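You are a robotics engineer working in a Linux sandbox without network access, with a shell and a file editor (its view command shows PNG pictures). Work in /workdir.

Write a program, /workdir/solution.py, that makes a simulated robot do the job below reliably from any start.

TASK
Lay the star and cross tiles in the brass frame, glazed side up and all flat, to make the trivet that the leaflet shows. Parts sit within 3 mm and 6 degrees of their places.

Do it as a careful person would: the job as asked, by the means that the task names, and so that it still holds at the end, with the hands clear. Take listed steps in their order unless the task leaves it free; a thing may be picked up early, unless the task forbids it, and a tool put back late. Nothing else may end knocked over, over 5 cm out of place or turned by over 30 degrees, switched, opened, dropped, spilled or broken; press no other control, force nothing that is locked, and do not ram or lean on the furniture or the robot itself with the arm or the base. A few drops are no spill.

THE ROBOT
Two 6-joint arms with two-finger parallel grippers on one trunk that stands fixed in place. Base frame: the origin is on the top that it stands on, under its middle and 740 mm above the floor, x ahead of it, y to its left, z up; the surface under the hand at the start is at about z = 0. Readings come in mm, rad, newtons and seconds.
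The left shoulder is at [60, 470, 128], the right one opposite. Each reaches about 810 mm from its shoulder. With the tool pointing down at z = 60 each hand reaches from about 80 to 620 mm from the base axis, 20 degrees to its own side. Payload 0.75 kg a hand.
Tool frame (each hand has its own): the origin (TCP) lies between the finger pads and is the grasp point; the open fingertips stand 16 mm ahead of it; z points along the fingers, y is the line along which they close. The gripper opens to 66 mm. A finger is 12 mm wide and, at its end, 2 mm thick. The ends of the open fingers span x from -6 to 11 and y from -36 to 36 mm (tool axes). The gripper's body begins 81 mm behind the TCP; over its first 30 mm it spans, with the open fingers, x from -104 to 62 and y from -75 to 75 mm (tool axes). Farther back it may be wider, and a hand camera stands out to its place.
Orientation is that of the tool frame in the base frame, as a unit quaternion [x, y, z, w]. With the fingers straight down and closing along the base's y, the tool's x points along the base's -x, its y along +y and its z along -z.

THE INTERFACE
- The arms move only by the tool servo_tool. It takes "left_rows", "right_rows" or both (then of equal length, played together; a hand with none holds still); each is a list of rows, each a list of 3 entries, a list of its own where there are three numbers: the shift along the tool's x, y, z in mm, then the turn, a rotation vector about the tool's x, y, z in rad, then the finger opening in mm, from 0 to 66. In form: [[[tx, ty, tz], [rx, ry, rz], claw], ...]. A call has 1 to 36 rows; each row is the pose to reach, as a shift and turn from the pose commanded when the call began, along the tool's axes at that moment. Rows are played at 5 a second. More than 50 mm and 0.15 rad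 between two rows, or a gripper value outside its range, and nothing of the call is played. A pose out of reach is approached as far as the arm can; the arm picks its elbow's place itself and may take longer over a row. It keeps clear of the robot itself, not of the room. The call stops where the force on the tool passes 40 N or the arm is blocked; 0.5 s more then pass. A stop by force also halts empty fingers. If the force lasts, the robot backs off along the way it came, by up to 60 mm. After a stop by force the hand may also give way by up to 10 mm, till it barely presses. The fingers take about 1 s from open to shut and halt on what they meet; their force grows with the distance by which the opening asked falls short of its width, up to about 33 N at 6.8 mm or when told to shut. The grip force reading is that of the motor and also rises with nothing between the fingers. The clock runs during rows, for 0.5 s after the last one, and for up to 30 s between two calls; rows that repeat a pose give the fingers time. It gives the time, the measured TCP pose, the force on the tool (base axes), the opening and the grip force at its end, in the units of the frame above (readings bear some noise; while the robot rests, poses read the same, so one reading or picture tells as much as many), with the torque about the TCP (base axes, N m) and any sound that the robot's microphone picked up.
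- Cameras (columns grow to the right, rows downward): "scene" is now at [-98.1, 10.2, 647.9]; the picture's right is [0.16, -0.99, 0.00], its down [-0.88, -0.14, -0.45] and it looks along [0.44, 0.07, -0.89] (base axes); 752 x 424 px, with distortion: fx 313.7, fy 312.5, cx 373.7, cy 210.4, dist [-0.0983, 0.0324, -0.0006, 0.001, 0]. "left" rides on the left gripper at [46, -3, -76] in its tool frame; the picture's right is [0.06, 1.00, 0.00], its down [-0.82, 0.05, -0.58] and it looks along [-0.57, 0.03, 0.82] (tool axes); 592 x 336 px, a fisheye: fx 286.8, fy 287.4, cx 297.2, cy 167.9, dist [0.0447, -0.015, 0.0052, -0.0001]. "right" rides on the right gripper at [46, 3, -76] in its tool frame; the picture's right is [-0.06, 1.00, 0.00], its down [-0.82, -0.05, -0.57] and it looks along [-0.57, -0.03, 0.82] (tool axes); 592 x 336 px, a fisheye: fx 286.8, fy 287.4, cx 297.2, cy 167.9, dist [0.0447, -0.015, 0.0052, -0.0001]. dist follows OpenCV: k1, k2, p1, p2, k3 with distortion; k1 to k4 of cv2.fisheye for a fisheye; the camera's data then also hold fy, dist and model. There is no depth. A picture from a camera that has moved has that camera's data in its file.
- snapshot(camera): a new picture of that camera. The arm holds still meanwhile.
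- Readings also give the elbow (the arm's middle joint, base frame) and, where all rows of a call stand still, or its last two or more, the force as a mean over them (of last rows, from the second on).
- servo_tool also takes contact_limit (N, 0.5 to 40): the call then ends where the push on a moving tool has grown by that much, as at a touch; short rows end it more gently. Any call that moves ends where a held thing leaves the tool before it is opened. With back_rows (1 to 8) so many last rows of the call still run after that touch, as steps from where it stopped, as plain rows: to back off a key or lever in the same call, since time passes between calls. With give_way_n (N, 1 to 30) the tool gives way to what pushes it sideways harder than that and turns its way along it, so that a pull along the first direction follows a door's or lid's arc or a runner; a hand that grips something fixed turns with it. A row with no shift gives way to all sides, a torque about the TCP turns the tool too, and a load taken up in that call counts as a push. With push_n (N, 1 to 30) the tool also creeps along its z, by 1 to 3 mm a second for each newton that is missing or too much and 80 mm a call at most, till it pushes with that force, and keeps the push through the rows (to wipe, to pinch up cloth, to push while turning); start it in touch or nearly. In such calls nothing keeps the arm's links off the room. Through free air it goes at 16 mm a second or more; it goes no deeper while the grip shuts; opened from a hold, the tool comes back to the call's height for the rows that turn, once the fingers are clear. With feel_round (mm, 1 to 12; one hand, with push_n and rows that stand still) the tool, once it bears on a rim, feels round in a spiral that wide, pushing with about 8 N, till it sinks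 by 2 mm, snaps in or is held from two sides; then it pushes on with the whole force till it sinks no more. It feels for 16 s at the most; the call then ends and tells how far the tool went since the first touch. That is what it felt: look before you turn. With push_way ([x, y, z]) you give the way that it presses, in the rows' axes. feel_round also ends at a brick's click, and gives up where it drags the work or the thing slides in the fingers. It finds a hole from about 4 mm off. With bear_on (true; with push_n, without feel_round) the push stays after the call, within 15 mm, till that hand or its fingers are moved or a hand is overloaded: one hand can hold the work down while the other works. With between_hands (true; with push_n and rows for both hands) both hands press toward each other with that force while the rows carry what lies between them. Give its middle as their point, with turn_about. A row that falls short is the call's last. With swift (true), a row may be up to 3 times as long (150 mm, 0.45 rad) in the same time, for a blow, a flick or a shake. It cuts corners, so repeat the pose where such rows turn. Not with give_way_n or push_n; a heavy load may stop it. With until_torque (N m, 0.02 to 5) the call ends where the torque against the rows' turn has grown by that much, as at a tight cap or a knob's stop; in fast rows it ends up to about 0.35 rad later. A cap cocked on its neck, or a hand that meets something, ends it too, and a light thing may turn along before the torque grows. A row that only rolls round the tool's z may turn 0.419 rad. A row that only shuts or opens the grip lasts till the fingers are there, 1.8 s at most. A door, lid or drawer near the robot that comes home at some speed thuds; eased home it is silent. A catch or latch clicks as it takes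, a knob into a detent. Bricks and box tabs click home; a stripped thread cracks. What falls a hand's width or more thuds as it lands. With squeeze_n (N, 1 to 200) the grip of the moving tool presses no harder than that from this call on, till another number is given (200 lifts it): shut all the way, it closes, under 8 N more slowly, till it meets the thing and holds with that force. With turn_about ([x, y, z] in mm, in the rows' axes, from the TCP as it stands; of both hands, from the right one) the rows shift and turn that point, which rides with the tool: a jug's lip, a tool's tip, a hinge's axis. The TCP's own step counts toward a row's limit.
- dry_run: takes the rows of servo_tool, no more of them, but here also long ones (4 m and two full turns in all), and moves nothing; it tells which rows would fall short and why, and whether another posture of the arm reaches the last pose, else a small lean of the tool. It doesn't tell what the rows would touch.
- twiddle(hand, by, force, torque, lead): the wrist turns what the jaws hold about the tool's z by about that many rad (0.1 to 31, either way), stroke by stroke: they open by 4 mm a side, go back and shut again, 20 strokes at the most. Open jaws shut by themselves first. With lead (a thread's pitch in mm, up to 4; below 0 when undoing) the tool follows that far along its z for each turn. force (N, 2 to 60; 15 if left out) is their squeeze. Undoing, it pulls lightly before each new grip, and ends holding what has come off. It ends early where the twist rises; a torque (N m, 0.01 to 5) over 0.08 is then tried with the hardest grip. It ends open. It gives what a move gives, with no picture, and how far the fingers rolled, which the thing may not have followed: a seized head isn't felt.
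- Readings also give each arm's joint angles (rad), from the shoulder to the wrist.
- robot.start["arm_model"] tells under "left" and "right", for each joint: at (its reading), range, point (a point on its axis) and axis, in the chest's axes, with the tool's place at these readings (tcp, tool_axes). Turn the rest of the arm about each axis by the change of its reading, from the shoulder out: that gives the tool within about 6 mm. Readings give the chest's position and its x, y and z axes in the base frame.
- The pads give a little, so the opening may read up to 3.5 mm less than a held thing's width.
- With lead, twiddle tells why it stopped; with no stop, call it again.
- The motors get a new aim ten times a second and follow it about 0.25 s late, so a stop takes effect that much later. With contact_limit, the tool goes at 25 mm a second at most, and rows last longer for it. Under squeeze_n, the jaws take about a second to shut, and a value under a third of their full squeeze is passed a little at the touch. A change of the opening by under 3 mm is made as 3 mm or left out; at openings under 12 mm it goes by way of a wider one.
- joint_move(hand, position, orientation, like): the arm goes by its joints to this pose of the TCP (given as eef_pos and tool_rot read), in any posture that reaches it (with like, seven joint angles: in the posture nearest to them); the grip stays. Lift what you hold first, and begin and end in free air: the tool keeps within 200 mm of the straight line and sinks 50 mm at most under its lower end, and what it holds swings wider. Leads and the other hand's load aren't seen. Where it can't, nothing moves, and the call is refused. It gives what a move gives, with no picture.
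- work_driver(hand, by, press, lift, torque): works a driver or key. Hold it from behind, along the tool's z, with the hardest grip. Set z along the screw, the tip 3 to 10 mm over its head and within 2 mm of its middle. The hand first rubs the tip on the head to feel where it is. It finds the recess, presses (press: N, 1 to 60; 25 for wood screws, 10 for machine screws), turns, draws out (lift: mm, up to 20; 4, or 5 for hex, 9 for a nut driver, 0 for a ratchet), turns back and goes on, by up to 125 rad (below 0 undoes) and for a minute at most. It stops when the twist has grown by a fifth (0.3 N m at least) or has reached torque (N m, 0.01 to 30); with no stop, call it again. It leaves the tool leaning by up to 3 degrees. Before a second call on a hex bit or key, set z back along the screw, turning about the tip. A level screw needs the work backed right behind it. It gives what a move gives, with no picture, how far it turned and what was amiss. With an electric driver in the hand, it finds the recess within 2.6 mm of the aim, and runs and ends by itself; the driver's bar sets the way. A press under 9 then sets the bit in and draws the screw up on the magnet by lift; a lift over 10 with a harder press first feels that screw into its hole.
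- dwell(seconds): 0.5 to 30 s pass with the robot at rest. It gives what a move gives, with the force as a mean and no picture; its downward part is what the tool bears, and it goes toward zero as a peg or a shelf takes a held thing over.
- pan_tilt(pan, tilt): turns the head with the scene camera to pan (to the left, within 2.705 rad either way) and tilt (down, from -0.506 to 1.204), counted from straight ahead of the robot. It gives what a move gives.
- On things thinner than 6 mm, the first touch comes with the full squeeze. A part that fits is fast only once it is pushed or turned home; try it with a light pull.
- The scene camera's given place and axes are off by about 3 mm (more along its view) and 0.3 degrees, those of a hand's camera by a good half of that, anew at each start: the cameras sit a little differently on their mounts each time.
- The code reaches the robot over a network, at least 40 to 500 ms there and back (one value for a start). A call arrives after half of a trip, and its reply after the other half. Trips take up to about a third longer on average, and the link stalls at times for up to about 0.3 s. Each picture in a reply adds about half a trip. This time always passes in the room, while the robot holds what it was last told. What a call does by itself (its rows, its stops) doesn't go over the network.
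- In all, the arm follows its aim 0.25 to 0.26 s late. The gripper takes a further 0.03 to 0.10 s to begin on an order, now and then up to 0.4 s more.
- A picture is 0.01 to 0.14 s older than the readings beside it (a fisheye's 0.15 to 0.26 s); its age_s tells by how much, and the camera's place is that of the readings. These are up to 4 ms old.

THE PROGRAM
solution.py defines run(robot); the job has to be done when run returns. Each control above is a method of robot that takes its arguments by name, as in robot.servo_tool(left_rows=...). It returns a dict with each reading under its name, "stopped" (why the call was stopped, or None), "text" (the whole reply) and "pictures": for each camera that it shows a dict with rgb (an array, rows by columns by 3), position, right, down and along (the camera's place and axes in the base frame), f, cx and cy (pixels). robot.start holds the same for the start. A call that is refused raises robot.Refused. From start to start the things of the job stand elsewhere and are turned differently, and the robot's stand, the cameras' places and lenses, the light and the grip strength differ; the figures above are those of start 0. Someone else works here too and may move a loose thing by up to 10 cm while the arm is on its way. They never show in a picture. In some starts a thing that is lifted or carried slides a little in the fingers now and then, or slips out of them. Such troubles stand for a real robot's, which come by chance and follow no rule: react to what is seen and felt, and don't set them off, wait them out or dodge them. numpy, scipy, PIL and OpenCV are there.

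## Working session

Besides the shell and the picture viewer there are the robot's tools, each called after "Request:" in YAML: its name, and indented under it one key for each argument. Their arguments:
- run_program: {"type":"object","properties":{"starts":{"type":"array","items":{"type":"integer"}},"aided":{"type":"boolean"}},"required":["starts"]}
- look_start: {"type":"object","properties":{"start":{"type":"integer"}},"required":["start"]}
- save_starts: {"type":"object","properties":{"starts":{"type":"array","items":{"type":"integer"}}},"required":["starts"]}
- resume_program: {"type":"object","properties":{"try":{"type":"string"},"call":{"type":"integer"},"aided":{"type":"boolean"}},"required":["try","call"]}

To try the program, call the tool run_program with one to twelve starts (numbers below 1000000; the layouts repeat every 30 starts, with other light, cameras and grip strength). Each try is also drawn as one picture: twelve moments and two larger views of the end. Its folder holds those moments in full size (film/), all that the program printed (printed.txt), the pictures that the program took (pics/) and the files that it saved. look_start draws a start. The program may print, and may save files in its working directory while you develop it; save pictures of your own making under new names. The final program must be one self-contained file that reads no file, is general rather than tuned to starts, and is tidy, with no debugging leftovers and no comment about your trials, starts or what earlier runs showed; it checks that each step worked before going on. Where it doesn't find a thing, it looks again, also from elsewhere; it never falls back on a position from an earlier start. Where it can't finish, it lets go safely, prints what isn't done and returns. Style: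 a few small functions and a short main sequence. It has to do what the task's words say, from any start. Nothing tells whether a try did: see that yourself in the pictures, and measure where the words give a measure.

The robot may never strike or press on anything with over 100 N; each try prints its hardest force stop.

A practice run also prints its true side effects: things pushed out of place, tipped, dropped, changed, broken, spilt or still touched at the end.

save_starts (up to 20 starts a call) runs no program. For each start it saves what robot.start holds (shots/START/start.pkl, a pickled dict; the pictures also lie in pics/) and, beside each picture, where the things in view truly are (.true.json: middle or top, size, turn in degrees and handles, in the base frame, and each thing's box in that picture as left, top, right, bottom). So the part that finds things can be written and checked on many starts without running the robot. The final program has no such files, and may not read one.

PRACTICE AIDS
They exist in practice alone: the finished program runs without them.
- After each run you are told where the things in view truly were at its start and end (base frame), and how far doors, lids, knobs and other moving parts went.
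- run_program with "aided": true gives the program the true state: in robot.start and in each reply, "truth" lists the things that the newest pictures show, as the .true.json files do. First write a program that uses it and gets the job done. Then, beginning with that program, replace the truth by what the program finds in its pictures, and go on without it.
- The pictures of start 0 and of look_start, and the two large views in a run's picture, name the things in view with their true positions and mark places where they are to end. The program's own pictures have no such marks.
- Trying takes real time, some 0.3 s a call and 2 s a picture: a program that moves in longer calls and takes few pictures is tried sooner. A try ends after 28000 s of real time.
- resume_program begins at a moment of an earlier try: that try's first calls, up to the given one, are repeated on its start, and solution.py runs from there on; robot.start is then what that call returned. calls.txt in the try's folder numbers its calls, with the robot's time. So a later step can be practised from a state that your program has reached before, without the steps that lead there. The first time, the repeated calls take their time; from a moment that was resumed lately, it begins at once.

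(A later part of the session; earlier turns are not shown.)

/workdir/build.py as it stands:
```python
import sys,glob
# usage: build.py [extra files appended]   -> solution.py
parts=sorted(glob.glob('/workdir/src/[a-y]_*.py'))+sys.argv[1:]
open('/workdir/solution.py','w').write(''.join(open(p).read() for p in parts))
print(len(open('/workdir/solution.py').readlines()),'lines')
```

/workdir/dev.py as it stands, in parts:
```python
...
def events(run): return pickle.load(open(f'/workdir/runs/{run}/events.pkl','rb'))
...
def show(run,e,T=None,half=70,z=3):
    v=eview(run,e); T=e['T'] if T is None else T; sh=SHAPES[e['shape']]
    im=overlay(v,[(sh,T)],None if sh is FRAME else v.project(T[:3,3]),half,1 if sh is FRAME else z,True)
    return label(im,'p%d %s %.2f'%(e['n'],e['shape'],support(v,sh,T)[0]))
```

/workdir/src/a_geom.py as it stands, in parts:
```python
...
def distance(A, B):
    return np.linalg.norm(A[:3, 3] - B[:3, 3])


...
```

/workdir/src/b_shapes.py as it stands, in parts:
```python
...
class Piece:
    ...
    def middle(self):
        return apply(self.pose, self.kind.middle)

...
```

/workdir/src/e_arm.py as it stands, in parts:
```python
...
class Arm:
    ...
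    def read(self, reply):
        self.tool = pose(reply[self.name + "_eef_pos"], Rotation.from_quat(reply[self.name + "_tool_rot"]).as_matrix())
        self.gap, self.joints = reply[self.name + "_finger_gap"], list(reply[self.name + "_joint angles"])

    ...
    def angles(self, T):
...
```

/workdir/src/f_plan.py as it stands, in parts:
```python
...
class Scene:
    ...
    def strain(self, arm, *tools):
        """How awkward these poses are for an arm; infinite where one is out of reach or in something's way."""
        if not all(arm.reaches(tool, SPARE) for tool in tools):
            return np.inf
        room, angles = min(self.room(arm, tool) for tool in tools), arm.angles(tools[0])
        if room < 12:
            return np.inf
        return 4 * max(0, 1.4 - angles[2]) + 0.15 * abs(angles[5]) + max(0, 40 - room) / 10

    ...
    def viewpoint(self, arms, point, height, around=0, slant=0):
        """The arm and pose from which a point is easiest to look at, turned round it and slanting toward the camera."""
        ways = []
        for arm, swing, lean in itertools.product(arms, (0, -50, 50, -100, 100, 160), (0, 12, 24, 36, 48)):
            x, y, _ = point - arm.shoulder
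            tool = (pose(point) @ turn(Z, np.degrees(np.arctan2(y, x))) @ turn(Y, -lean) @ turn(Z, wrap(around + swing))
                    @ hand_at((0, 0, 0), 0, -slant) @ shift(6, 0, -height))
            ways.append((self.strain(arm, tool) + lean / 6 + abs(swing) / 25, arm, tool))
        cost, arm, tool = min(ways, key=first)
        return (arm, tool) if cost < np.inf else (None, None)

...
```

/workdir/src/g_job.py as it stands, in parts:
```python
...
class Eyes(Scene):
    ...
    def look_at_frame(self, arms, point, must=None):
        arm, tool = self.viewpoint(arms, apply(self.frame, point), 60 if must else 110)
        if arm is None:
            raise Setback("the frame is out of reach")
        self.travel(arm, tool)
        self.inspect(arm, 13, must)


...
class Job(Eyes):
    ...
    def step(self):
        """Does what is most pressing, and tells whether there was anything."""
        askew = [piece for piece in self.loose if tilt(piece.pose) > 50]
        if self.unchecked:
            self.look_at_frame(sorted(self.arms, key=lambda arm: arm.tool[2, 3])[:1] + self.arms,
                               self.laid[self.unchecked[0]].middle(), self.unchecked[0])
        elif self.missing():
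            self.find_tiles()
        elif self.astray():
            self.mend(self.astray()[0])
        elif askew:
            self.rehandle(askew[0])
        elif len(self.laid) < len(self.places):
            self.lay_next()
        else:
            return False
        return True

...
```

```bash
cd /workdir && python3 - <<'E'
s=open('src/f_plan.py').read()
s=s.replace("return 4 * max(0, 1.4 - angles[2]) + 0.15","return 4 * max(0, 1.4 - angles[2], angles[2] - 2.3) + 0.15")
s=s.replace("ways.append((self.strain(arm, tool) + lean / 6 + abs(swing) / 25, arm, tool))","ways.append((self.strain(arm, tool) + lean / 6 + abs(swing) / 25 + distance(arm.tool, tool) / 400, arm, tool))")
open('src/f_plan.py','w').write(s)
s=open('src/g_job.py').read()
s=s.replace('''            self.look_at_frame(sorted(self.arms, key=lambda arm: arm.tool[2, 3])[:1] + self.arms,
                               self.laid[self.unchecked[0]].middle(), self.unchecked[0])''','''            self.look_at_frame(self.arms, self.laid[self.unchecked[0]].middle(), self.unchecked[0])''')
open('src/g_job.py','w').write(s)
E
python3 build.py exp/trace.py
```

```text
1420 lines
```

Request:
run_program:
  starts: [4,23,1,3,22,26]
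  aided: true

```text
start 4: the program ran to its end; ended at 3991 s after 1255 calls; force stops 0; side effects: none; picture: runs/012_start4/film.png
truly, at the start (base frame, mm): brass trivet frame middle [261.0, -25.0, 10.0], turned -83.0 degrees; black corner tile middle [362.0, 392.0, 16.0], turned 79.0 degrees; teal edge tile middle [385.0, 244.0, 16.0], turned -105.0 degrees; blue star tile middle [243.0, 342.0, 16.0], turned -90.0 degrees; black corner tile middle [428.0, -322.0, 7.0], turned -31.0 degrees; teal edge tile middle [426.0, -231.0, 7.0], turned -92.0 degrees; white star tile middle [243.0, 245.0, 16.0], turned -83.0 degrees; black corner tile middle [236.0, 410.0, 7.0], turned 62.0 degrees; teal edge tile middle [406.0, 149.0, 16.0], turned -10.0 degrees; blue star tile middle [406.0, -434.0, 13.0], turned 11.0 degrees; black corner tile middle [383.0, -155.0, 16.0], turned -155.0 degrees; teal edge tile middle [276.0, -429.0, 14.0], turned -54.0 degrees; white star tile middle [258.0, -182.0, 16.0], turned 175.0 degrees; yellow cross tile middle [214.0, 154.0, 16.0], turned -19.0 degrees; brown felt board middle [295.0, 245.0, 5.0], turned -90.0 degrees; red felt board middle [290.0, -280.0, 5.0], turned -91.0 degrees
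truly, at the end (base frame, mm): brass trivet frame middle [261.0, -25.0, 10.0], turned -83.0 degrees; black corner tile middle [304.0, 30.0, 16.0], turned -173.0 degrees; teal edge tile middle [253.0, 25.0, 16.0], turned -173.0 degrees; blue star tile middle [224.0, 5.0, 23.0], turned -122.0 degrees; black corner tile middle [221.0, -82.0, 16.0], turned 7.0 degrees; teal edge tile middle [266.0, -74.0, 16.0], turned 8.0 degrees; white star tile middle [243.0, 245.0, 16.0], turned -83.0 degrees; black corner tile middle [204.0, 18.0, 16.0], turned -82.0 degrees; teal edge tile middle [213.0, -39.0, 16.0], turned -85.0 degrees; blue star tile middle [296.0, -54.0, 16.0], turned 98.0 degrees; black corner tile middle [317.0, -67.0, 16.0], turned 97.0 degrees; teal edge tile middle [310.0, -18.0, 16.0], turned 98.0 degrees; white star tile middle [258.0, -182.0, 16.0], turned 175.0 degrees; yellow cross tile middle [214.0, 154.0, 16.0], turned -19.0 degrees; red felt board middle [290.0, -280.0, 5.0], turned -91.0 degrees; brown felt board middle [295.0, 245.0, 5.0], turned -90.0 degrees
Starting over from a new look: the left arm was stopped: stopped in row 24 (left hand): the held thing left the tool; the commanded pose is now the measured one
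Starting over from a new look: not found: corner
Starting over from a new look: not found: corner
Starting over from a new look: not found: corner
Starting over from a new look: not found: corner
Starting over from a new look: not found: corner
Starting over from a new look: not found: corner
Starting over from a new look: not found: corner
Starting over from a new look: not found: corner
Starting over from a new look: not found: corner
Starting over from a new look: a white star tile isn't where it was
Starting over from a new look: the hand doesn't come to rest where it should
Not done: a corner tile isn't laid; a blue star tile isn't laid; a white star tile isn't laid; a white star tile isn't laid; a cross tile isn't laid

start 23: the program ran to its end; ended at 1087 s after 461 calls; force stops 0; side effects: none; picture: runs/012_start23/film.png
truly, at the start (base frame, mm): brass trivet frame middle [230.0, -22.0, 10.0], turned -78.0 degrees; black corner tile middle [307.0, 201.0, 16.0], turned -41.0 degrees; teal edge tile middle [322.0, 306.0, 16.0], turned 165.0 degrees; blue star tile middle [202.0, 374.0, 16.0], turned -2.0 degrees; black corner tile middle [390.0, -417.0, 16.0], turned -167.0 degrees; teal edge tile middle [341.0, -329.0, 16.0], turned -94.0 degrees; white star tile middle [171.0, 241.0, 13.0], turned -118.0 degrees; black corner tile middle [380.0, 214.0, 16.0], turned -156.0 degrees; teal edge tile middle [400.0, 143.0, 16.0], turned 6.0 degrees; blue star tile middle [351.0, -180.0, 16.0], turned -113.0 degrees; black corner tile middle [235.0, -184.0, 16.0], turned -4.0 degrees; teal edge tile middle [421.0, -322.0, 16.0], turned -78.0 degrees; white star tile middle [269.0, -434.0, 13.0], turned -59.0 degrees; yellow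 cross tile middle [210.0, 132.0, 16.0], turned -110.0 degrees; brown felt board middle [295.0, 245.0, 5.0], turned -90.0 degrees; red felt board middle [315.0, -285.0, 5.0], turned -97.0 degrees
truly, at the end (base frame, mm): brass trivet frame middle [230.0, -22.0, 10.0], turned -78.0 degrees; black corner tile middle [269.0, 37.0, 16.0], turned -168.0 degrees; teal edge tile middle [279.0, -11.0, 16.0], turned 103.0 degrees; blue star tile middle [190.0, 4.0, 16.0], turned -32.0 degrees; black corner tile middle [192.0, -82.0, 16.0], turned 13.0 degrees; teal edge tile middle [181.0, -32.0, 16.0], turned -78.0 degrees; white star tile middle [255.0, 18.0, 16.0], turned -77.0 degrees; black corner tile middle [170.0, 16.0, 16.0], turned -78.0 degrees; teal edge tile middle [219.0, 27.0, 16.0], turned -168.0 degrees; blue star tile middle [270.0, -47.0, 16.0], turned -76.0 degrees; black corner tile middle [290.0, -59.0, 16.0], turned 103.0 degrees; teal edge tile middle [239.0, -71.0, 16.0], turned 13.0 degrees; white star tile middle [204.0, -63.0, 16.0], turned 13.0 degrees; yellow cross tile middle [231.0, -22.0, 16.0], turned -77.0 degrees; red felt board middle [316.0, -285.0, 5.0], turned -97.0 degrees; brown felt board middle [295.0, 245.0, 5.0], turned -90.0 degrees
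The trivet is laid.

start 1: the program ran to its end; ended at 1077 s after 507 calls; force stops 0; side effects: none; picture: runs/012_start1/film.png
truly, at the start (base frame, mm): brass trivet frame middle [245.0, -26.0, 10.0], turned -7.0 degrees; black corner tile middle [374.0, 362.0, 16.0], turned -96.0 degrees; teal edge tile middle [168.0, 330.0, 16.0], turned 113.0 degrees; blue star tile middle [278.0, 365.0, 16.0], turned 56.0 degrees; black corner tile middle [258.0, -396.0, 16.0], turned -122.0 degrees; teal edge tile middle [406.0, -261.0, 16.0], turned -101.0 degrees; white star tile middle [215.0, 249.0, 16.0], turned -79.0 degrees; black corner tile middle [387.0, 252.0, 13.0], turned 82.0 degrees; teal edge tile middle [312.0, 221.0, 16.0], turned 22.0 degrees; blue star tile middle [172.0, -179.0, 13.0], turned 120.0 degrees; black corner tile middle [332.0, -395.0, 16.0], turned -47.0 degrees; teal edge tile middle [429.0, -427.0, 16.0], turned 94.0 degrees; white star tile middle [243.0, -281.0, 16.0], turned 10.0 degrees; yellow cross tile middle [206.0, 132.0, 16.0], turned -94.0 degrees; brown felt board middle [267.0, 252.0, 5.0], turned -86.0 degrees; red felt board middle [295.0, -285.0, 5.0], turned -90.0 degrees
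truly, at the end (base frame, mm): brass trivet frame middle [245.0, -26.0, 10.0], turned -7.0 degrees; black corner tile middle [301.0, 18.0, 16.0], turned 173.0 degrees; teal edge tile middle [196.0, -21.0, 16.0], turned -97.0 degrees; blue star tile middle [216.0, 10.0, 16.0], turned -6.0 degrees; black corner tile middle [190.0, -70.0, 16.0], turned -7.0 degrees; teal edge tile middle [239.0, -76.0, 16.0], turned -6.0 degrees; white star tile middle [281.0, 3.0, 16.0], turned -97.0 degrees; black corner tile middle [201.0, 30.0, 16.0], turned -96.0 degrees; teal edge tile middle [251.0, 24.0, 16.0], turned 173.0 degrees; blue star tile middle [274.0, -62.0, 16.0], turned 84.0 degrees; black corner tile middle [289.0, -81.0, 16.0], turned 82.0 degrees; teal edge tile middle [294.0, -32.0, 16.0], turned 84.0 degrees; white star tile middle [208.0, -55.0, 16.0], turned 38.0 degrees; yellow cross tile middle [245.0, -26.0, 16.0], turned -96.0 degrees; red felt board middle [295.0, -285.0, 5.0], turned -90.0 degrees; brown felt board middle [267.0, 252.0, 5.0], turned -86.0 degrees
The trivet is laid.

start 3: the program ran to its end; ended at 2038 s after 968 calls; force stops 0; side effects: none; picture: runs/012_start3/film.png
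truly, at the start (base frame, mm): brass trivet frame middle [280.0, -29.0, 10.0], turned 8.0 degrees; black corner tile middle [408.0, 247.0, 16.0], turned 8.0 degrees; teal edge tile middle [352.0, 293.0, 16.0], turned 3.0 degrees; blue star tile middle [240.0, 398.0, 14.0], turned -51.0 degrees; black corner tile middle [340.0, -398.0, 16.0], turned 71.0 degrees; teal edge tile middle [293.0, -164.0, 16.0], turned -29.0 degrees; white star tile middle [192.0, 269.0, 16.0], turned 21.0 degrees; black corner tile middle [228.0, 158.0, 16.0], turned -140.0 degrees; teal edge tile middle [418.0, 401.0, 7.0], turned 48.0 degrees; blue star tile middle [275.0, -284.0, 16.0], turned 167.0 degrees; black corner tile middle [371.0, -268.0, 16.0], turned -18.0 degrees; teal edge tile middle [175.0, -179.0, 16.0], turned -102.0 degrees; white star tile middle [237.0, -422.0, 16.0], turned -145.0 degrees; yellow cross tile middle [340.0, 129.0, 16.0], turned -131.0 degrees; trivet leaflet middle [562.0, 92.0, 133.0], turned -87.0 degrees; brown felt board middle [299.0, 250.0, 5.0], turned -87.0 degrees
truly, at the end (base frame, mm): brass trivet frame middle [280.0, -29.0, 10.0], turned 8.0 degrees; black corner tile middle [322.0, 28.0, 16.0], turned -173.0 degrees; teal edge tile middle [273.0, 20.0, 16.0], turned -173.0 degrees; blue star tile middle [242.0, -1.0, 16.0], turned -127.0 degrees; black corner tile middle [337.0, -71.0, 16.0], turned 98.0 degrees; teal edge tile middle [230.0, -36.0, 16.0], turned -82.0 degrees; white star tile middle [307.0, 8.0, 16.0], turned 8.0 degrees; black corner tile middle [223.0, 14.0, 16.0], turned -82.0 degrees; teal edge tile middle [328.0, -21.0, 16.0], turned 98.0 degrees; blue star tile middle [316.0, -56.0, 16.0], turned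 -172.0 degrees; black corner tile middle [238.0, -85.0, 16.0], turned 7.0 degrees; teal edge tile middle [287.0, -78.0, 16.0], turned 8.0 degrees; white star tile middle [252.0, -66.0, 16.0], turned -82.0 degrees; yellow cross tile middle [279.0, -28.0, 16.0], turned -82.0 degrees; red felt board middle [309.0, -286.0, 5.0], turned -88.0 degrees; brown felt board middle [299.0, 250.0, 5.0], turned -87.0 degrees
Starting over from a new look: a corner tile isn't where it was
Starting over from a new look: the hand doesn't come to rest where it should
Starting over from a new look: the hand doesn't come to rest where it should
Starting over from a new look: the hand doesn't come to rest where it should
Starting over from a new look: the hand doesn't come to rest where it should
Starting over from a new look: the hand doesn't come to rest where it should
Starting over from a new look: the hand doesn't come to rest where it should
Starting over from a new look: the hand doesn't come to rest where it should
Starting over from a new look: a blue star tile isn't where it was
The trivet is laid.

start 22: the program ran to its end; ended at 7614 s after 1952 calls; force stops 0; side effects: none; picture: runs/012_start22/film.png
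truly, at the start (base frame, mm): brass trivet frame middle [240.0, 1.0, 10.0], turned -86.0 degrees; black corner tile middle [428.0, 137.0, 7.0], turned -21.0 degrees; teal edge tile middle [311.0, 182.0, 16.0], turned -55.0 degrees; blue star tile middle [172.0, 349.0, 16.0], turned -107.0 degrees; black corner tile middle [375.0, -139.0, 16.0], turned 39.0 degrees; teal edge tile middle [280.0, -184.0, 16.0], turned -6.0 degrees; white star tile middle [199.0, 192.0, 16.0], turned 152.0 degrees; black corner tile middle [358.0, 65.0, 7.0], turned -4.0 degrees; teal edge tile middle [405.0, 290.0, 9.0], turned -98.0 degrees; blue star tile middle [225.0, -295.0, 16.0], turned -20.0 degrees; black corner tile middle [364.0, -207.0, 16.0], turned 96.0 degrees; teal edge tile middle [396.0, -313.0, 16.0], turned -70.0 degrees; white star tile middle [180.0, -162.0, 15.0], turned -137.0 degrees; yellow cross tile middle [309.0, 322.0, 16.0], turned 177.0 degrees; brown felt board middle [276.0, 251.0, 5.0], turned -90.0 degrees; trivet leaflet middle [556.0, -117.0, 133.0], turned -89.0 degrees
truly, at the end (base frame, mm): brass trivet frame middle [240.0, 1.0, 10.0], turned -86.0 degrees; black corner tile middle [428.0, 137.0, 7.0], turned -21.0 degrees; teal edge tile middle [311.0, 182.0, 16.0], turned -55.0 degrees; blue star tile middle [172.0, 349.0, 16.0], turned -107.0 degrees; black corner tile middle [375.0, -139.0, 16.0], turned 39.0 degrees; teal edge tile middle [280.0, -184.0, 16.0], turned -6.0 degrees; white star tile middle [199.0, 192.0, 16.0], turned 152.0 degrees; black corner tile middle [49.0, -93.0, 16.0], turned 124.0 degrees; teal edge tile middle [405.0, 290.0, 9.0], turned -98.0 degrees; blue star tile middle [225.0, -295.0, 16.0], turned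 -20.0 degrees; black corner tile middle [364.0, -207.0, 16.0], turned 96.0 degrees; teal edge tile middle [396.0, -313.0, 16.0], turned -70.0 degrees; white star tile middle [180.0, -162.0, 15.0], turned -137.0 degrees; yellow cross tile middle [309.0, 322.0, 16.0], turned 177.0 degrees; red felt board middle [294.0, -277.0, 5.0], turned -91.0 degrees; brown felt board middle [276.0, 251.0, 5.0], turned -90.0 degrees
Starting over from a new look: not found: corner
Starting over from a new look: not found: corner
Starting over from a new look: not found: corner
Starting over from a new look: not found: corner
Starting over from a new look: not found: corner
Starting over from a new look: not found: corner
Starting over from a new look: not found: corner
Starting over from a new look: not found: corner
Starting over from a new look: not found: corner
Starting over from a new look: not found: corner
Starting over from a new look: not found: corner
Starting over from a new look: not found: corner
Not done: a corner tile isn't laid; a corner tile isn't laid; a corner tile isn't laid; a corner tile isn't laid; a edge tile isn't laid; a edge tile isn't laid; a edge tile isn't laid; a edge tile isn't laid; a blue star tile isn't laid; a blue star tile isn't laid; a white star tile isn't laid; a white star tile isn't laid; a cross tile isn't laid

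start 26: the program ran to its end; ended at 488 s after 129 calls; force stops 0; side effects: trivet leaflet is still touched; picture: runs/012_start26/film.png
truly, at the start (base frame, mm): brass trivet frame middle [250.0, 46.0, 10.0], turned 90.0 degrees; black corner tile middle [193.0, 264.0, 16.0], turned -143.0 degrees; teal edge tile middle [357.0, 329.0, 16.0], turned 0.0 degrees; blue star tile middle [245.0, 437.0, 14.0], turned 160.0 degrees; black corner tile middle [409.0, -75.0, 1.0], turned -22.0 degrees; teal edge tile middle [240.0, -151.0, 16.0], turned -71.0 degrees; white star tile middle [211.0, 338.0, 16.0], turned 82.0 degrees; black corner tile middle [424.0, 259.0, 12.0], turned 22.0 degrees; teal edge tile middle [341.0, 252.0, 16.0], turned 103.0 degrees; blue star tile middle [325.0, -248.0, 16.0], turned 1.0 degrees; black corner tile middle [400.0, -232.0, 16.0], turned -71.0 degrees; teal edge tile middle [378.0, -318.0, 16.0], turned -154.0 degrees; white star tile middle [239.0, -385.0, 15.0], turned -118.0 degrees; yellow cross tile middle [175.0, 186.0, 13.0], turned 18.0 degrees; red felt board middle [299.0, -235.0, 5.0], turned -86.0 degrees; brown felt board middle [302.0, 289.0, 5.0], turned -90.0 degrees
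truly, at the end (base frame, mm): brass trivet frame middle [250.0, 46.0, 10.0], turned 90.0 degrees; black corner tile middle [193.0, 264.0, 16.0], turned -143.0 degrees; teal edge tile middle [357.0, 329.0, 16.0], turned 0.0 degrees; blue star tile middle [245.0, 437.0, 14.0], turned 160.0 degrees; black corner tile middle [409.0, -75.0, 1.0], turned -22.0 degrees; teal edge tile middle [240.0, -151.0, 16.0], turned -71.0 degrees; white star tile middle [211.0, 338.0, 16.0], turned 82.0 degrees; black corner tile middle [424.0, 259.0, 12.0], turned 22.0 degrees; teal edge tile middle [341.0, 252.0, 16.0], turned 103.0 degrees; blue star tile middle [325.0, -248.0, 16.0], turned 1.0 degrees; black corner tile middle [400.0, -232.0, 16.0], turned -71.0 degrees; teal edge tile middle [378.0, -318.0, 16.0], turned -154.0 degrees; white star tile middle [252.0, -462.0, 7.0], turned -111.0 degrees; yellow cross tile middle [175.0, 186.0, 13.0], turned 18.0 degrees; trivet leaflet middle [672.0, 85.0, 133.0], turned -100.0 degrees; brown felt board middle [302.0, 289.0, 5.0], turned -90.0 degrees
Starting over from a new look: the left arm can't reach its goal
Starting over from a new look: the left arm can't reach its goal
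Starting over from a new look: the left arm can't reach its goal
Starting over from a new look: the left arm can't reach its goal
Starting over from a new look: the left arm can't reach its goal
Starting over from a new look: the left arm can't reach its goal
Starting over from a new look: the left arm can't reach its goal
Starting over from a new look: the left arm can't reach its goal
Starting over from a new look: the left arm can't reach its goal
Starting over from a new look: the left arm can't reach its goal
Starting over from a new look: the left arm can't reach its goal
Starting over from a new look: the left arm can't reach its goal
The hands may not be clear: the left arm can't reach its goal
Not done: a corner tile isn't laid; a corner tile isn't laid; a corner tile isn't laid; a corner tile isn't laid; a edge tile isn't laid; a edge tile isn't laid; a edge tile isn't laid; a edge tile isn't laid; a blue star tile isn't laid; a blue star tile isn't laid; a white star tile isn't laid; a white star tile isn't laid; a cross tile isn't laid
```

```bash
cd /workdir
grep -v reloc runs/012_start26/trace.txt | grep -B14 -m1 -A1 SETBACK | cut -c1-170; echo; grep -E "TAKE|SET|TOPPLE|free|recog|grip" runs/012_start22/trace.txt | grep -m1 -B3 -A22 TAKE | cut -c1-150
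```

```text
 424 c113 p42 SURVEY frame [244.  42.   9.] h1.0 t0.0 leaflet [485.6  79.7   0. ] h-0.5 t0.0 loose 12 2.4s
 432 c114 p42   glide l 386 to [158.2 165.7  83. ] err [-2.   3.5 -3.3] [0.6 0.4 0.4] F [-0.7  2.6 -0.5]
 432 c115 p43   recog 1 [160. 160.  13.] ('edge', array([167.4, 187. ,   8.7]), 7) share 0.62 0.5s
 438 c116 p43   glide l 216 to [ 52.4 358.   83. ] err [ 3.1 -5.4  0.8] [-0.3  0.   0.5] F [ 0.2 -1.7  1.4]
 438 c117 p44   recog 1 [ 52. 352.  13.] None share 0.00 0.5s
 442 c118 p44   glide l 104 to [-44.5 353.5 113.8] err [ 3.3 -5.9  0.9] [-0.2 -0.1  0.5] F [ 1.   0.4 -1.6]
 447 c119 p44   glide l 78 to [ 29.  345.4  79.1] err [-16.7  -3.3   9.4] [  4.8   5.3 -28.1] F [-1.  -1.5  1.7]
 447 c120 p45   recog 2 [ 52. 352.  13.] None share 0.00 1.3s
 462 c122 p45   glide l 63 to [ 73.9 342.3  79.1] err [-24.3 -19.7   2.5] [  5.7   5.6 -28.1] F [-0.8  1.7 -0.3]
 462 c123 p46   recog 3 [ 52. 352.  13.] None share 0.00 2.4s
 477 c125 p46   glide l 348 to [296.6 470.  274. ] err [  21.5 -163.1  -10.2] [  4.7   4.4 -28.3] F [-2.4  1.3 -1.7]
 478 c127 p47 SURVEY frame [244.  42.   9.] h1.0 t0.0 leaflet [485.6  79.7   0. ] h-0.5 t0.0 loose 12 2.3s
 487 c128 p47   glide l 390 to [619.6 477.7  80.2] err [ -25.  -303.5  -42.8] [  4.3   4.4 -29. ] F [0.5 0.  2.8]
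 487 c129 p48   recog 1 [640. 478.  13.] None share 0.00 0.2s
 487 c129 p48 SETBACK the left arm can't reach its goal
 487 c129 p48 SETBACK the left arm can't reach its goal

 140 c44 p15   recog 1 [402. 290.  13.] ('edge', array([401.7, 281.4,   9.5]), 17) share 0.93 0.5s
 152 c47 p16   recog 1 [ 380. -150.   13.] ('corner', array([ 371.4, -140.8,   15.1]), 2) share 0.76 0.5s
 159 c50 p17   free spot 52.4 1.3s
 159 c50 p17 TAKE right corner [348.7  59.2   3.4] tilt 177 lean 147 w 8.7 open 22.7 cost 21.4
 171 c52 p17   grip 22.7 gap 23.3 force 0.1
 186 c64 p23   grip 0 gap 7.5 force 33.0
 190 c66 p24 SET DOWN [  76.  -116.    16.9] lean 42 tile tilt 104
 216 c74 p25   grip 23.5 gap 23.5 force 0.1
 220 c76 p25   grip 66.0 gap 65.8 force 0.1
 240 c81 p26   recog 1 [  67.4 -106.3   10. ] None share 0.00 0.6s
 258 c85 p27   recog 2 [  67.4 -106.3   10. ] ('corner', array([ 48.7, -96.8,  21.7]), 92) share 0.48 1.4s
 276 c89 p28   recog 3 [  67.4 -106.3   10. ] None share 0.00 2.6s
 294 c94 p30   recog 1 [ 44. -94.  13.] None share 0.00 0.5s
 312 c98 p31   recog 2 [ 44. -94.  13.] ('corner', array([ 49.2, -96.9,  18.3]), 92) share 0.41 1.3s
 330 c102 p32   recog 3 [ 44. -94.  13.] None share 0.00 2.4s
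 347 c107 p34   recog 1 [ 400. -396.   13.] ('corner', array([ 382.6, -398.8,    5.6]), 176) share 0.47 0.5s
 354 c109 p35   recog 2 [ 400. -396.   13.] None share 0.00 1.7s
 373 c113 p36   recog 3 [ 400. -396.   13.] None share 0.00 2.5s
 390 c118 p38   recog 1 [ 400. -372.   13.] ('edge', array([ 408.5, -363.7,   17.9]), 175) share 0.43 0.5s
 397 c120 p39   recog 2 [ 400. -372.   13.] None share 0.00 1.4s
 415 c124 p40   recog 3 [ 400. -372.   13.] None share 0.00 2.7s
 434 c129 p42   recog 1 [168. 128.  13.] ('white star', array([153.8, 141.2,  13.2]), 88) share 0.46 0.6s
 441 c131 p43   recog 2 [168. 128.  13.] ('corner', array([166.5, 120.3,   7.7]), 173) share 0.47 1.3s
 456 c134 p44   recog 3 [168. 128.  13.] ('corner', array([167.3, 120.4,   7.2]), 172) share 0.41 2.6s
 475 c140 p46   recog 1 [ 374. -416.   13.] ('white star', array([ 362. , -413.4,    9.3]), 85) share 0.51 0.5s
 482 c142 p47   recog 2 [ 374. -416.   13.] ('corner', array([ 391.6, -398.8,   19.9]), 178) share 0.41 1.3s
```

View /workdir/runs/012_start26/film.png

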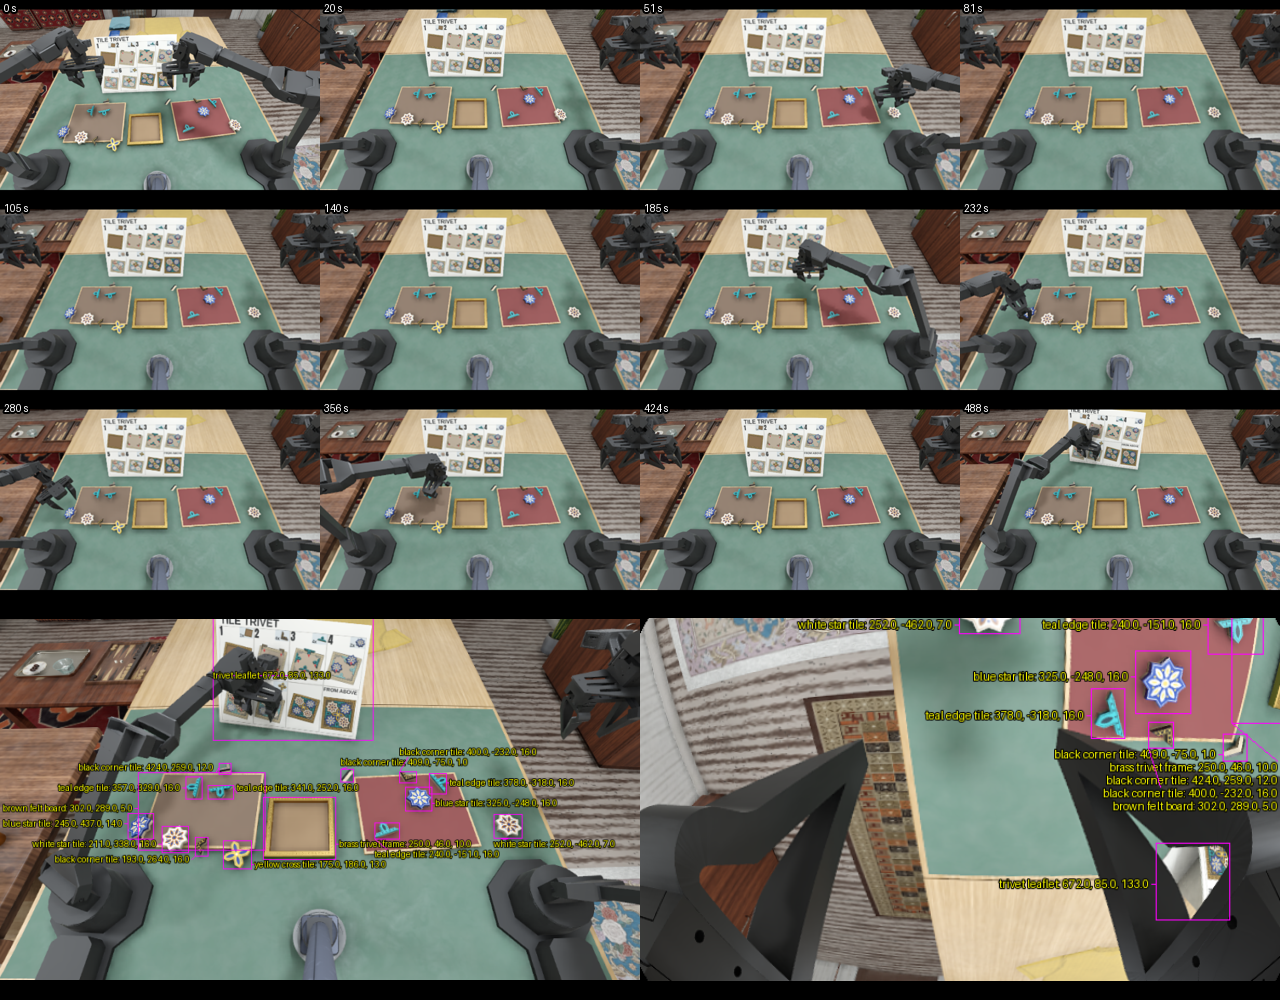

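```bash
cd /workdir && sed -n '116,124p' runs/012_start26/calls.txt | cut -c1-330; grep -E "recog|SURVEY" runs/012_start26/trace.txt | cut -c1-125 | grep -v SURVEY | head -40
```

```text
116 437.6 s servo_tool
117 437.8 s snapshot
118 442.4 s servo_tool
119 446.6 s servo_tool
120 446.8 s snapshot
121 456.2 s servo_tool
122 462.0 s servo_tool
123 462.2 s snapshot
124 472.7 s servo_tool
  28 c12 p2   recog 1 [ 322. -252.   13.] ('blue star', array([ 318.5, -247.5,   15.8]), 4) share 0.76 0.7s
  33 c14 p3   recog 1 [ 238. -392.   13.] ('white star', array([ 221.7, -373.5,   12.3]), 77) share 0.44 0.6s
  41 c16 p4   recog 2 [ 238. -392.   13.] None share 0.00 1.4s
  57 c19 p5   recog 3 [ 238. -392.   13.] None share 0.00 2.5s
  76 c24 p7   recog 1 [ 244. -466.   13.] ('white star', array([ 250.1, -452. ,    6.5]), 4) share 0.79 0.7s
  87 c27 p8   recog 1 [212. 340.  13.] ('white star', array([213.7, 346. ,  16. ]), 2) share 0.88 0.7s
  91 c29 p9   recog 1 [242. 432.  13.] ('blue star', array([243.5, 441.1,  14.5]), 14) share 0.86 0.6s
  98 c31 p10   recog 1 [172. 180.  13.] ('cross', array([182.1, 192.7,  12.9]), 12) share 0.92 0.6s
 110 c34 p11   recog 1 [ 232. -156.   13.] ('edge', array([ 234.8, -153.6,   13.6]), 3) share 0.74 0.5s
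 123 c37 p12   recog 1 [346. 248.  13.] ('edge', array([342.4, 257.7,  14.5]), 1) share 0.91 0.5s
 134 c40 p13   recog 1 [ 376. -318.   13.] ('edge', array([ 372.8, -315.5,   16.3]), 4) share 0.74 0.4s
 145 c43 p14   recog 1 [358. 322.  13.] ('edge', array([358.9, 334.5,  14. ]), 2) share 0.89 0.5s
 151 c45 p15   recog 1 [196. 268.  13.] ('corner', array([198.1, 272.2,  14. ]), 5) share 0.74 0.5s
 162 c48 p16   recog 1 [ 388. -234.   13.] ('corner', array([ 394.6, -231.3,   12.4]), 4) share 0.71 0.5s
 168 c50 p17   recog 1 [394. -78.  13.] ('corner', array([400.1, -78.3,   4.8]), 75) share 0.70 0.5s
 175 c52 p18   recog 2 [394. -78.  13.] ('corner', array([404.5, -74.8,   5.6]), 75) share 0.41 1.3s
 189 c55 p19   recog 3 [394. -78.  13.] ('corner', array([399.6, -77. ,  -0.5]), 76) share 0.43 2.6s
 208 c60 p21   recog 1 [418. 240.  13.] ('corner', array([425.9, 264.4,  11.8]), 22) share 0.79 0.5s
 214 c62 p22   recog 1 [196. 406.  13.] ('corner', array([205.7, 420.1,  12.5]), 176) share 0.48 0.6s
 222 c64 p23   recog 2 [196. 406.  13.] None share 0.00 1.3s
 238 c67 p24   recog 3 [196. 406.  13.] None share 0.00 2.6s
 256 c72 p26   recog 1 [238. 394.  13.] None share 0.00 0.5s
 264 c74 p27   recog 2 [238. 394.  13.] None share 0.00 1.2s
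 280 c77 p28   recog 3 [238. 394.  13.] None share 0.00 2.6s
 299 c82 p30   recog 1 [192. 252.  13.] ('white star', array([195.8, 253.1,   7.7]), 77) share 0.49 0.5s
 307 c84 p31   recog 2 [192. 252.  13.] None share 0.00 1.3s
 322 c87 p32   recog 3 [192. 252.  13.] None share 0.00 2.4s
 343 c93 p34   recog 1 [160. 160.  13.] ('edge', array([167.5, 186.9,   8.4]), 10) share 0.62 0.5s
 349 c95 p35   recog 1 [338. 226.  13.] ('corner', array([349.2, 240.9,  15.1]), 177) share 0.64 0.4s
 356 c97 p36   recog 2 [338. 226.  13.] ('corner', array([349.4, 242.2,  16.3]), 177) share 0.53 1.2s
 371 c100 p37   recog 3 [338. 226.  13.] ('corner', array([349.9, 241.2,  14.9]), 177) share 0.47 2.3s
 392 c105 p39   recog 1 [382. -70.  13.] ('corner', array([399.5, -78.9,   3.8]), 75) share 0.70 0.5s
 399 c107 p40   recog 2 [382. -70.  13.] ('corner', array([401.4, -76.4,  -2.3]), 80) share 0.46 1.4s
 413 c110 p41   recog 3 [382. -70.  13.] None share 0.00 2.7s
 432 c115 p43   recog 1 [160. 160.  13.] ('edge', array([167.4, 187. ,   8.7]), 7) share 0.62 0.5s
 438 c117 p44   recog 1 [ 52. 352.  13.] None share 0.00 0.5s
 447 c120 p45   recog 2 [ 52. 352.  13.] None share 0.00 1.3s
 462 c123 p46   recog 3 [ 52. 352.  13.] None share 0.00 2.4s
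 487 c129 p48   recog 1 [640. 478.  13.] None share 0.00 0.2s
```

```bash
cd /workdir && grep -E "TAKE|SET|LAY|TOPPLE|NUDGE|FINAL|STOP" runs/012_start3/trace.txt | cut -c1-140; echo; grep -v reloc runs/012_start3/trace.txt | grep -m1 -B16 "come to rest" | cut -c1-150; for s in 1 23; do grep -E "SET|TOPPLE|NUDGE|FINAL|STOP" runs/012_start$s/trace.txt | cut -c1-140; done
```

```text
 170 c50 p17 TAKE right edge [ 171.3 -174.    16.1] tilt 90 lean 90 w 14.0 open 28.0 cost -1.9
 211 c68 p25 SET DOWN [148.  -92.   13.9] lean 3 tile tilt 90
 226 c74 p26 TOPPLE
 248 c84 p29 TAKE right corner [ 371.2 -265.1   14.7] tilt 2 lean 0 w 8.7 open 22.7 cost 0.1
 280 c100 p36 LAY 0 held off [ 0.2 -1.4 -0.1] [-1.9 -0.1  0.3]
 327 c120 p44 TAKE left corner [217.2 155.7  17. ] tilt 1 lean 0 w 8.7 open 22.7 cost 0.0
 340 c125 p46 SETBACK a corner tile isn't where it was
 367 c135 p48 TAKE left corner [228.9 219.1  16.6] tilt 3 lean 0 w 8.7 open 22.7 cost 0.0
 395 c151 p55 LAY 3 held off [-0.2  0.1  0.1] [-1.1  1.2 -0.2]
 418 c163 p60 TAKE right corner [ 343.  -394.    14.7] tilt 2 lean 0 w 8.7 open 22.7 cost 0.2
 455 c180 p67 LAY 1 held off [-1.3 -0.1  0.1] [0.2 1.9 0.1]
 480 c192 p72 TAKE left corner [402.2 240.5  12.4] tilt 7 lean 8 w 8.7 open 22.7 cost 0.9
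 514 c206 p77 LAY 2 held off [-0.1  0.1 -0.1] [ 1.2 -0.3 -0.2]
 543 c219 p82 NUDGE 2 [ 0.6 -0.3  1.5] [-2.3 -6.3 -0.7]
 578 c238 p90 TAKE right edge [ 292.5 -158.5   14.6] tilt 3 lean 0 w 18.3 open 32.3 cost 0.0
 610 c251 p95 LAY 7 held off [ 0.  -1.7  1.7] [-1.1 -0.1  0.1]
 633 c263 p100 TAKE right edge [ 170.5 -100.4    4.4] tilt 2 lean 0 w 18.3 open 32.3 cost 0.3
 659 c276 p105 LAY 4 held off [-0.   0.5 -0.4] [-0.3  0.7  0.3]
 691 c292 p112 TAKE left edge [345.1 286.2  15.7] tilt 6 lean 0 w 18.3 open 32.3 cost 0.4
 726 c306 p117 LAY 6 held off [-0.   0.4  0.9] [ 0.1 -0.6  0.2]
 754 c319 p122 TAKE left edge [415.7 392.3   5.5] tilt 5 lean 0 w 18.3 open 32.3 cost 0.4
 794 c337 p129 LAY 5 held off [-0.   1.5  0.6] [-0.7 -0.9  0.2]
 835 c354 p136 TAKE right blue star [ 274.4 -279.3   16.3] tilt 1 lean 0 w 54 open 66.0 cost 0.0
 873 c369 p141 LAY 8 held off [-0.4 -0.3  0.5] [-0.2 -0.3  0.2]
 906 c387 p149 TAKE left blue star [233.1 388.2  15.4] tilt 17 lean 0 w 54 open 66.0 cost 2.1
1013 c444 p176 SETBACK the hand doesn't come to rest where it should
1030 c452 p177 TAKE left blue star [244.4 394.4  17.1] tilt 17 lean 0 w 54 open 66.0 cost 2.1
1122 c503 p202 SETBACK the hand doesn't come to rest where it should
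1139 c511 p203 TAKE left blue star [245.8 394.4  17. ] tilt 17 lean 0 w 54 open 66.0 cost 2.1
1228 c560 p227 SETBACK the hand doesn't come to rest where it should
1245 c568 p228 TAKE left blue star [247.4 394.   17.3] tilt 18 lean 0 w 54 open 66.0 cost 2.1
1346 c623 p255 SETBACK the hand doesn't come to rest where it should
1363 c631 p256 TAKE left blue star [250.7 393.4  17.4] tilt 18 lean 0 w 54 open 66.0 cost 2.1
1459 c684 p282 SETBACK the hand doesn't come to rest where it should
1476 c692 p283 TAKE left blue star [251.8 393.1  17.8] tilt 18 lean 0 w 54 open 66.0 cost 2.1
1573 c745 p309 SETBACK the hand doesn't come to rest where it should
1590 c753 p310 TAKE left blue star [253.  391.8  18.1] tilt 18 lean 0 w 54 open 66.0 cost 2.1
1691 c808 p337 SETBACK the hand doesn't come to rest where it should
1708 c816 p338 TAKE left blue star [253.8 391.5  18.2] tilt 18 lean 0 w 54 open 66.0 cost 2.2
1745 c835 p347 SETBACK a blue star tile isn't where it was
1769 c845 p349 TAKE left blue star [242.6 374.9  17.7] tilt 4 lean 0 w 54 open 66.0 cost 1.1
1791 c857 p354 LAY 9 held off [ 0.7 -0.1  1.1] [ 0.3 -0.5  0. ]
1822 c873 p361 TAKE right white star [ 239.  -417.4   15.6] tilt 2 lean 0 w 54 open 66.0 cost 1.3
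1854 c886 p366 LAY 11 held off [ 0.3 -0.1  0.1] [-0.3 -0.3  0. ]
1886 c901 p372 TAKE left white star [180.  265.3  19.3] tilt 4 lean 0 w 54 open 66.0 cost 0.6
1919 c914 p377 LAY 10 held off [0.1 0.1 0.1] [ 0.  -0.3 -0. ]
1954 c932 p385 TAKE left cross [330.3 126.1  18.1] tilt 5 lean 0 w 39 open 53 cost 0.2
1978 c944 p390 LAY 12 held off [-0.2 -0.1  1.4] [ 0.3  0.  -0.3]
2038 c968 p398 FINAL 1.0 0.9 0.5 0.8 0.5 0.8 0.3 0.8 1.6 0.4 0.6 0.4 1.3

 982 c426 p167   miss [4.4 0.1] release 7.0
 986 c427 p167   glide l 34 to [243.7 395.5  52.8] err [ 1.1 -0.5  1.2] [-0.  -0.1 -0.1] F [ 0.9 -0.2 -2.9]
 989 c429 p168   glide l 15 to [243.4 391.4  39.7] err [0.3 0.6 0.2] [ 0.4 -0.1  0.2] F [ 1.1 -0.1  1.1]
 989 c430 p169   miss [ 1.2 20.5] release 7.0
 992 c431 p169   glide l 21 to [243.7 392.   19.3] err [ 0.5 -0.9  0. ] [-0.1 -0.2 -0.2] F [0.4 1.6 1. ]
 992 c432 p170   miss [4.5 0.4] release 7.0
 996 c433 p170   glide l 34 to [243.8 395.6  52.8] err [ 1.2 -0.7  1.7] [ 0.3 -0.4 -0.1] F [ 0.4  1.  -3.2]
1000 c435 p171   glide l 15 to [243.8 391.5  39.6] err [ 0.3 -0.9  0.6] [-0.1 -0.1 -0. ] F [ 0.3 -0.4  1.9]
1000 c436 p172   miss [ 2.4 20.5] release 7.0
1003 c437 p172   glide l 21 to [244.1 390.7  19.7] err [-0.3  0.3  0.1] [ 0.1 -0.1  0. ] F [0.6 0.  1.5]
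1003 c438 p173   miss [4.4 0.6] release 7.0
1006 c439 p173   glide l 34 to [244.2 395.4  53.1] err [ 1.7 -0.3  0.9] [-0.  -0.4 -0.2] F [ 0.7 -0.3 -1.6]
1010 c441 p174   glide l 15 to [243.7 391.5  39.7] err [ 0.7  0.3 -0.5] [ 0.2 -0.1 -0. ] F [-0.5  0.8  1.5]
1010 c442 p175   miss [ 1.5 19.7] release 7.0
1013 c443 p175   glide l 20 to [244.4 391.8  19.4] err [ 0.3 -1.1  1.4] [0. 0. 0.] F [-0.4  0.2  2.2]
1013 c444 p176   miss [4.3 1.8] release 7.0
1013 c444 p176 SETBACK the hand doesn't come to rest where it should
 179 c62 p22 SET DOWN [ 508.  -404.    13.9] lean 0 tile tilt 89
 195 c68 p23 TOPPLE
 276 c102 p36 SET DOWN [ 460. -476.   14.] lean 0 tile tilt 90
 291 c108 p37 TOPPLE
1077 c507 p194 FINAL 0.5 0.1 1.4 0.8 1.1 0.8 1.2 0.4 1.0 0.2 0.8 0.5 0.2
 948 c393 p155 NUDGE 4 [ 2.5 -1.   0. ] [ 0.   0.  -0.1]
1087 c461 p181 FINAL 0.7 1.1 1.3 1.1 1.5 1.0 0.3 0.3 1.3 0.8 0.5 1.7 1.0
```

```bash
cd /workdir && grep -E "TAKE|SET|LAY|TOPPLE|NUDGE|FINAL|STOP|False" runs/012_start4/trace.txt | cut -c1-150 | head -42; echo;  grep -m1 -A30 STOPPED runs/012_start4/trace.txt | cut -c1-150
```

```text
 159 c48 p15 TAKE right corner [ 425.9 -326.1    5.5] tilt 3 lean 0 w 8.7 open 22.7 cost 0.2
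 214 c82 p31 LAY 0 held off [-1.8 -0.2  1.3] [-0.9  1.6 -0.3]
 252 c98 p37 TAKE right corner [ 383.5 -161.9   11.5] tilt 3 lean 0 w 8.7 open 22.7 cost 0.4
 297 c118 p45 LAY 1 held off [-0.7 -0.1  2.6] [ 0.2  3.1 -0.1]
 321 c130 p50 TAKE left corner [365.4 400.6  14.2] tilt 2 lean 0 w 8.7 open 22.7 cost 0.3
 351 c144 p55 LAY 2 held off [-0.6  0.1  0.6] [0.7 0.  0.1]
 381 c157 p60 TAKE left corner [241.  421.5   8.3] tilt 1 lean 0 w 8.7 open 22.7 cost 1.3
 430 c183 p71 LAY 3 held off [-2.1  0.1  2.3] [-0.3  1.7 -0.1]
 454 c195 p76 TAKE left edge [390.9 250.   13.4] tilt 4 lean 0 w 18.3 open 32.3 cost 0.1
 479 c208 p81 LAY 6 held off [-0.1 -0.3  1.1] [-0.9 -0.8 -0.3]
 501 c220 p86 TAKE left edge [412.3 154.4  11.3] tilt 3 lean 0 w 18.3 open 32.3 cost 0.3
 534 c238 p93 LAY 7 held off [-0.1 -0.5  1. ] [-1.3  0.2 -0.4]
 556 c250 p98 TAKE right edge [ 272.5 -428.9   13. ] tilt 14 lean 8 w 18.3 open 32.3 cost 1.4
 588 c264 p103 LAY 5 held off [0.2 0.6 0.7] [-0.4 -0.7  0.2]
 612 c276 p108 TAKE right edge [ 425.3 -237.2    4.6] tilt 0 lean 16 w 18.3 open 32.3 cost 3.8
 647 c294 p115 LAY 4 held off [ 0.1 -0.   1. ] [-0.4 -0.2 -0. ]
 669 c306 p120 TAKE right blue star [ 401.6 -434.    12.7] tilt 14 lean 0 w 54 open 66.0 cost 0.5
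 696 c319 p125 LAY 8 held off [ 1.1 -0.7  1.2] [ 0.4  0.3 -0.6]
 718 c331 p130 TAKE left blue star [249.6 351.3  14.3] tilt 4 lean 0 w 54 open 66.0 cost 0.8
 750 c345 p135 LAY 9 held off [ 0.2 -0.   0.5] [ 0.2  0.5 -0.1]
 756 c346 p135 STOPPED stopped in row 24 (left hand): the held thing left the tool; the commanded pose is now the measured one
 756 c346 p135 SETBACK the left arm was stopped: stopped in row 24 (left hand): the held thing left the tool; the commanded pose is now the measured o
 806 c364 p140   seat 3 False [ 0.2 -0.5  0. ] [ 0.   0.  -0.5]
 960 c405 p156 SETBACK not found: corner
1301 c494 p191 SETBACK not found: corner
1618 c578 p224 SETBACK not found: corner
1960 c667 p259 SETBACK not found: corner
2309 c756 p294 SETBACK not found: corner
2657 c845 p329 SETBACK not found: corner
3006 c934 p364 SETBACK not found: corner
3356 c1023 p399 SETBACK not found: corner
3742 c1122 p438 SETBACK not found: corner
3779 c1135 p442 NUDGE 6 [-1.3  1.7 -6.2] [-4.   1.7 -0.7]
3791 c1138 p443   seat 6 False [-1.3  1.7 -6.2] [-4.   1.7 -0.7]
3852 c1182 p463 TAKE left white star [298.  -63.5  19.9] tilt 178 lean 138 w 54 open 66.0 cost 57.6
3864 c1185 p464 SETBACK a white star tile isn't where it was
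3881 c1194 p466 TAKE left blue star [233.3  22.1  25.2] tilt 5 lean 0 w 54 open 66.0 cost 0.1
3975 c1249 p493 SETBACK the hand doesn't come to rest where it should
3991 c1255 p493 FINAL 2.1 1.1 0.7 0.6 0.5 1.5 0.6 2.0
3991 c1255 p493 FINAL 2.1 1.1 0.7 0.6 0.5 1.5 0.6 2.0

 756 c346 p135 STOPPED stopped in row 24 (left hand): the held thing left the tool; the commanded pose is now the measured one
 756 c346 p135 SETBACK the left arm was stopped: stopped in row 24 (left hand): the held thing left the tool; the commanded pose is now the measured o
 757 c347 p135   grip 0 gap 0.0 force 25.8
 760 c349 p135   glide l 3 to [231.1   4.3  75.2] err [-0.4  1.6 -2. ] [0.4 0.2 0. ] F [ 0.6 -2.8 -1.9]
 763 c350 p135   grip 66.0 gap 65.9 force 0.0
 764 c351 p135   glide r 0 to [ 292.7 -469.3  271.2] err [-0.  -0.8  2.9] [-0.  -0.3 -0.2] F [0.4 0.  0.3]
 766 c352 p135   grip 66.0 gap 65.9 force 0.1
 772 c353 p135   glide l 513 to [296.6 470.  274. ] err [-4.6 -0.5 -0.5] [ 0.   0.1 -0.3] F [-2.1  0.1 -2.4]
 773 c355 p136 SURVEY frame [260. -24.   9.] h7.0 t0.0 leaflet [480.8 -32.8   0. ] h-3.2 t0.0 loose 3 2.3s
 782 c356 p136   glide r 444 to [216.2 -83.9  76. ] err [ 0.2 -0.2  0. ] [-0.2  0.  -0.1] F [-1.5 -3.3 -1. ]
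 782 c357 p137   reloc frame share 0.89 len 921 moved [ 1.3 -1.9 -3.2] [-0.4 -0.3  0. ] 0.5s
 782 c357 p137   reloc corner face share 0.96 len 250 moved [ 0.2  0.  -0.8] [-0.1  0.5 -0.1] 0.1s
 782 c357 p137   seat 0 True [1.8 1.1 0. ] [ 0.   0.  -2.4]
 782 c357 p137   reloc edge face share 0.88 len 353 moved [ 0.1  0.6 -0.4] [ 0.1  0.2 -0. ] 0.1s
 782 c357 p137   seat 7 True [ 0.4 -0.5  0. ] [0.  0.  0.2]
 782 c357 p137   reloc edge face share 0.97 len 292 moved [ 0.1  0.  -0.4] [-0.5 -0.3 -0.1] 0.1s
 782 c357 p137   seat 4 True [-0.6  0.1  0. ] [0.  0.  0.1]
 787 c358 p137   glide r 98 to [313.6 -72.   76. ] err [ 0.  -0.9 -0.8] [-0.  -0.2  0.4] F [-2.5 -4.3 -0.8]
 787 c359 p138   reloc frame share 0.74 len 1119 moved [-1.8  1.6  3.4] [0.7 0.8 0.1] 0.6s
 787 c359 p138   reloc corner face share 0.97 len 241 moved [-0.4  0.1  0.3] [-0.9  0.2  0. ] 0.1s
 787 c359 p138   seat 1 True [ 0.5 -1.   0. ] [ 0.   0.  -0.1]
 787 c359 p138   reloc edge face share 0.93 len 346 moved [-0.3  0.5 -0.4] [-0.8 -0.1 -0.1] 0.1s
 787 c359 p138   seat 5 True [0.5 0.  0. ] [0.  0.  0.1]
 787 c359 p138   reloc blue star face share 0.97 len 1529 moved [-0.6 -0.2  1.5] [-0.4 -0.1 -0. ] 0.3s
 787 c359 p138   seat 8 True [0.2 2.  0. ] [0. 0. 0.]
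 794 c360 p138   glide r 447 to [ 296.6 -470.   274. ] err [-3.5  1.5 -4.1] [ 0.1  0.8 -0.1] F [-0.2  1.5 -2.3]
 801 c361 p138   glide l 479 to [300.8  36.3  76. ] err [ 1.1 -1.6  0.7] [-0.6 -0.2  0.4] F [-1.9  4.  -0.2]
 801 c362 p139   reloc frame share 0.54 len 1198 moved [-2.5  5.8  0.6] [0.6 4.3 0. ] 0.6s
 801 c362 p139   reloc corner face share 0.96 len 236 moved [ 1.  -0.3 -3.8] [ 1.1 -0.4 -0. ] 0.1s
 801 c362 p139   seat 2 True [-0.5  0.1  0. ] [ 0.   0.  -0.9]
 801 c362 p139   reloc edge face share 0.63 len 412 moved [ 2.8 -0.8 -6.3] [ 4.2 -1.2 -1.1] 0.1s
```

View /workdir/runs/012_start4/pics/364_left.png

```text
The path /workdir/runs/012_start4/pics/364_left.png does not exist. Please provide a valid path.
```

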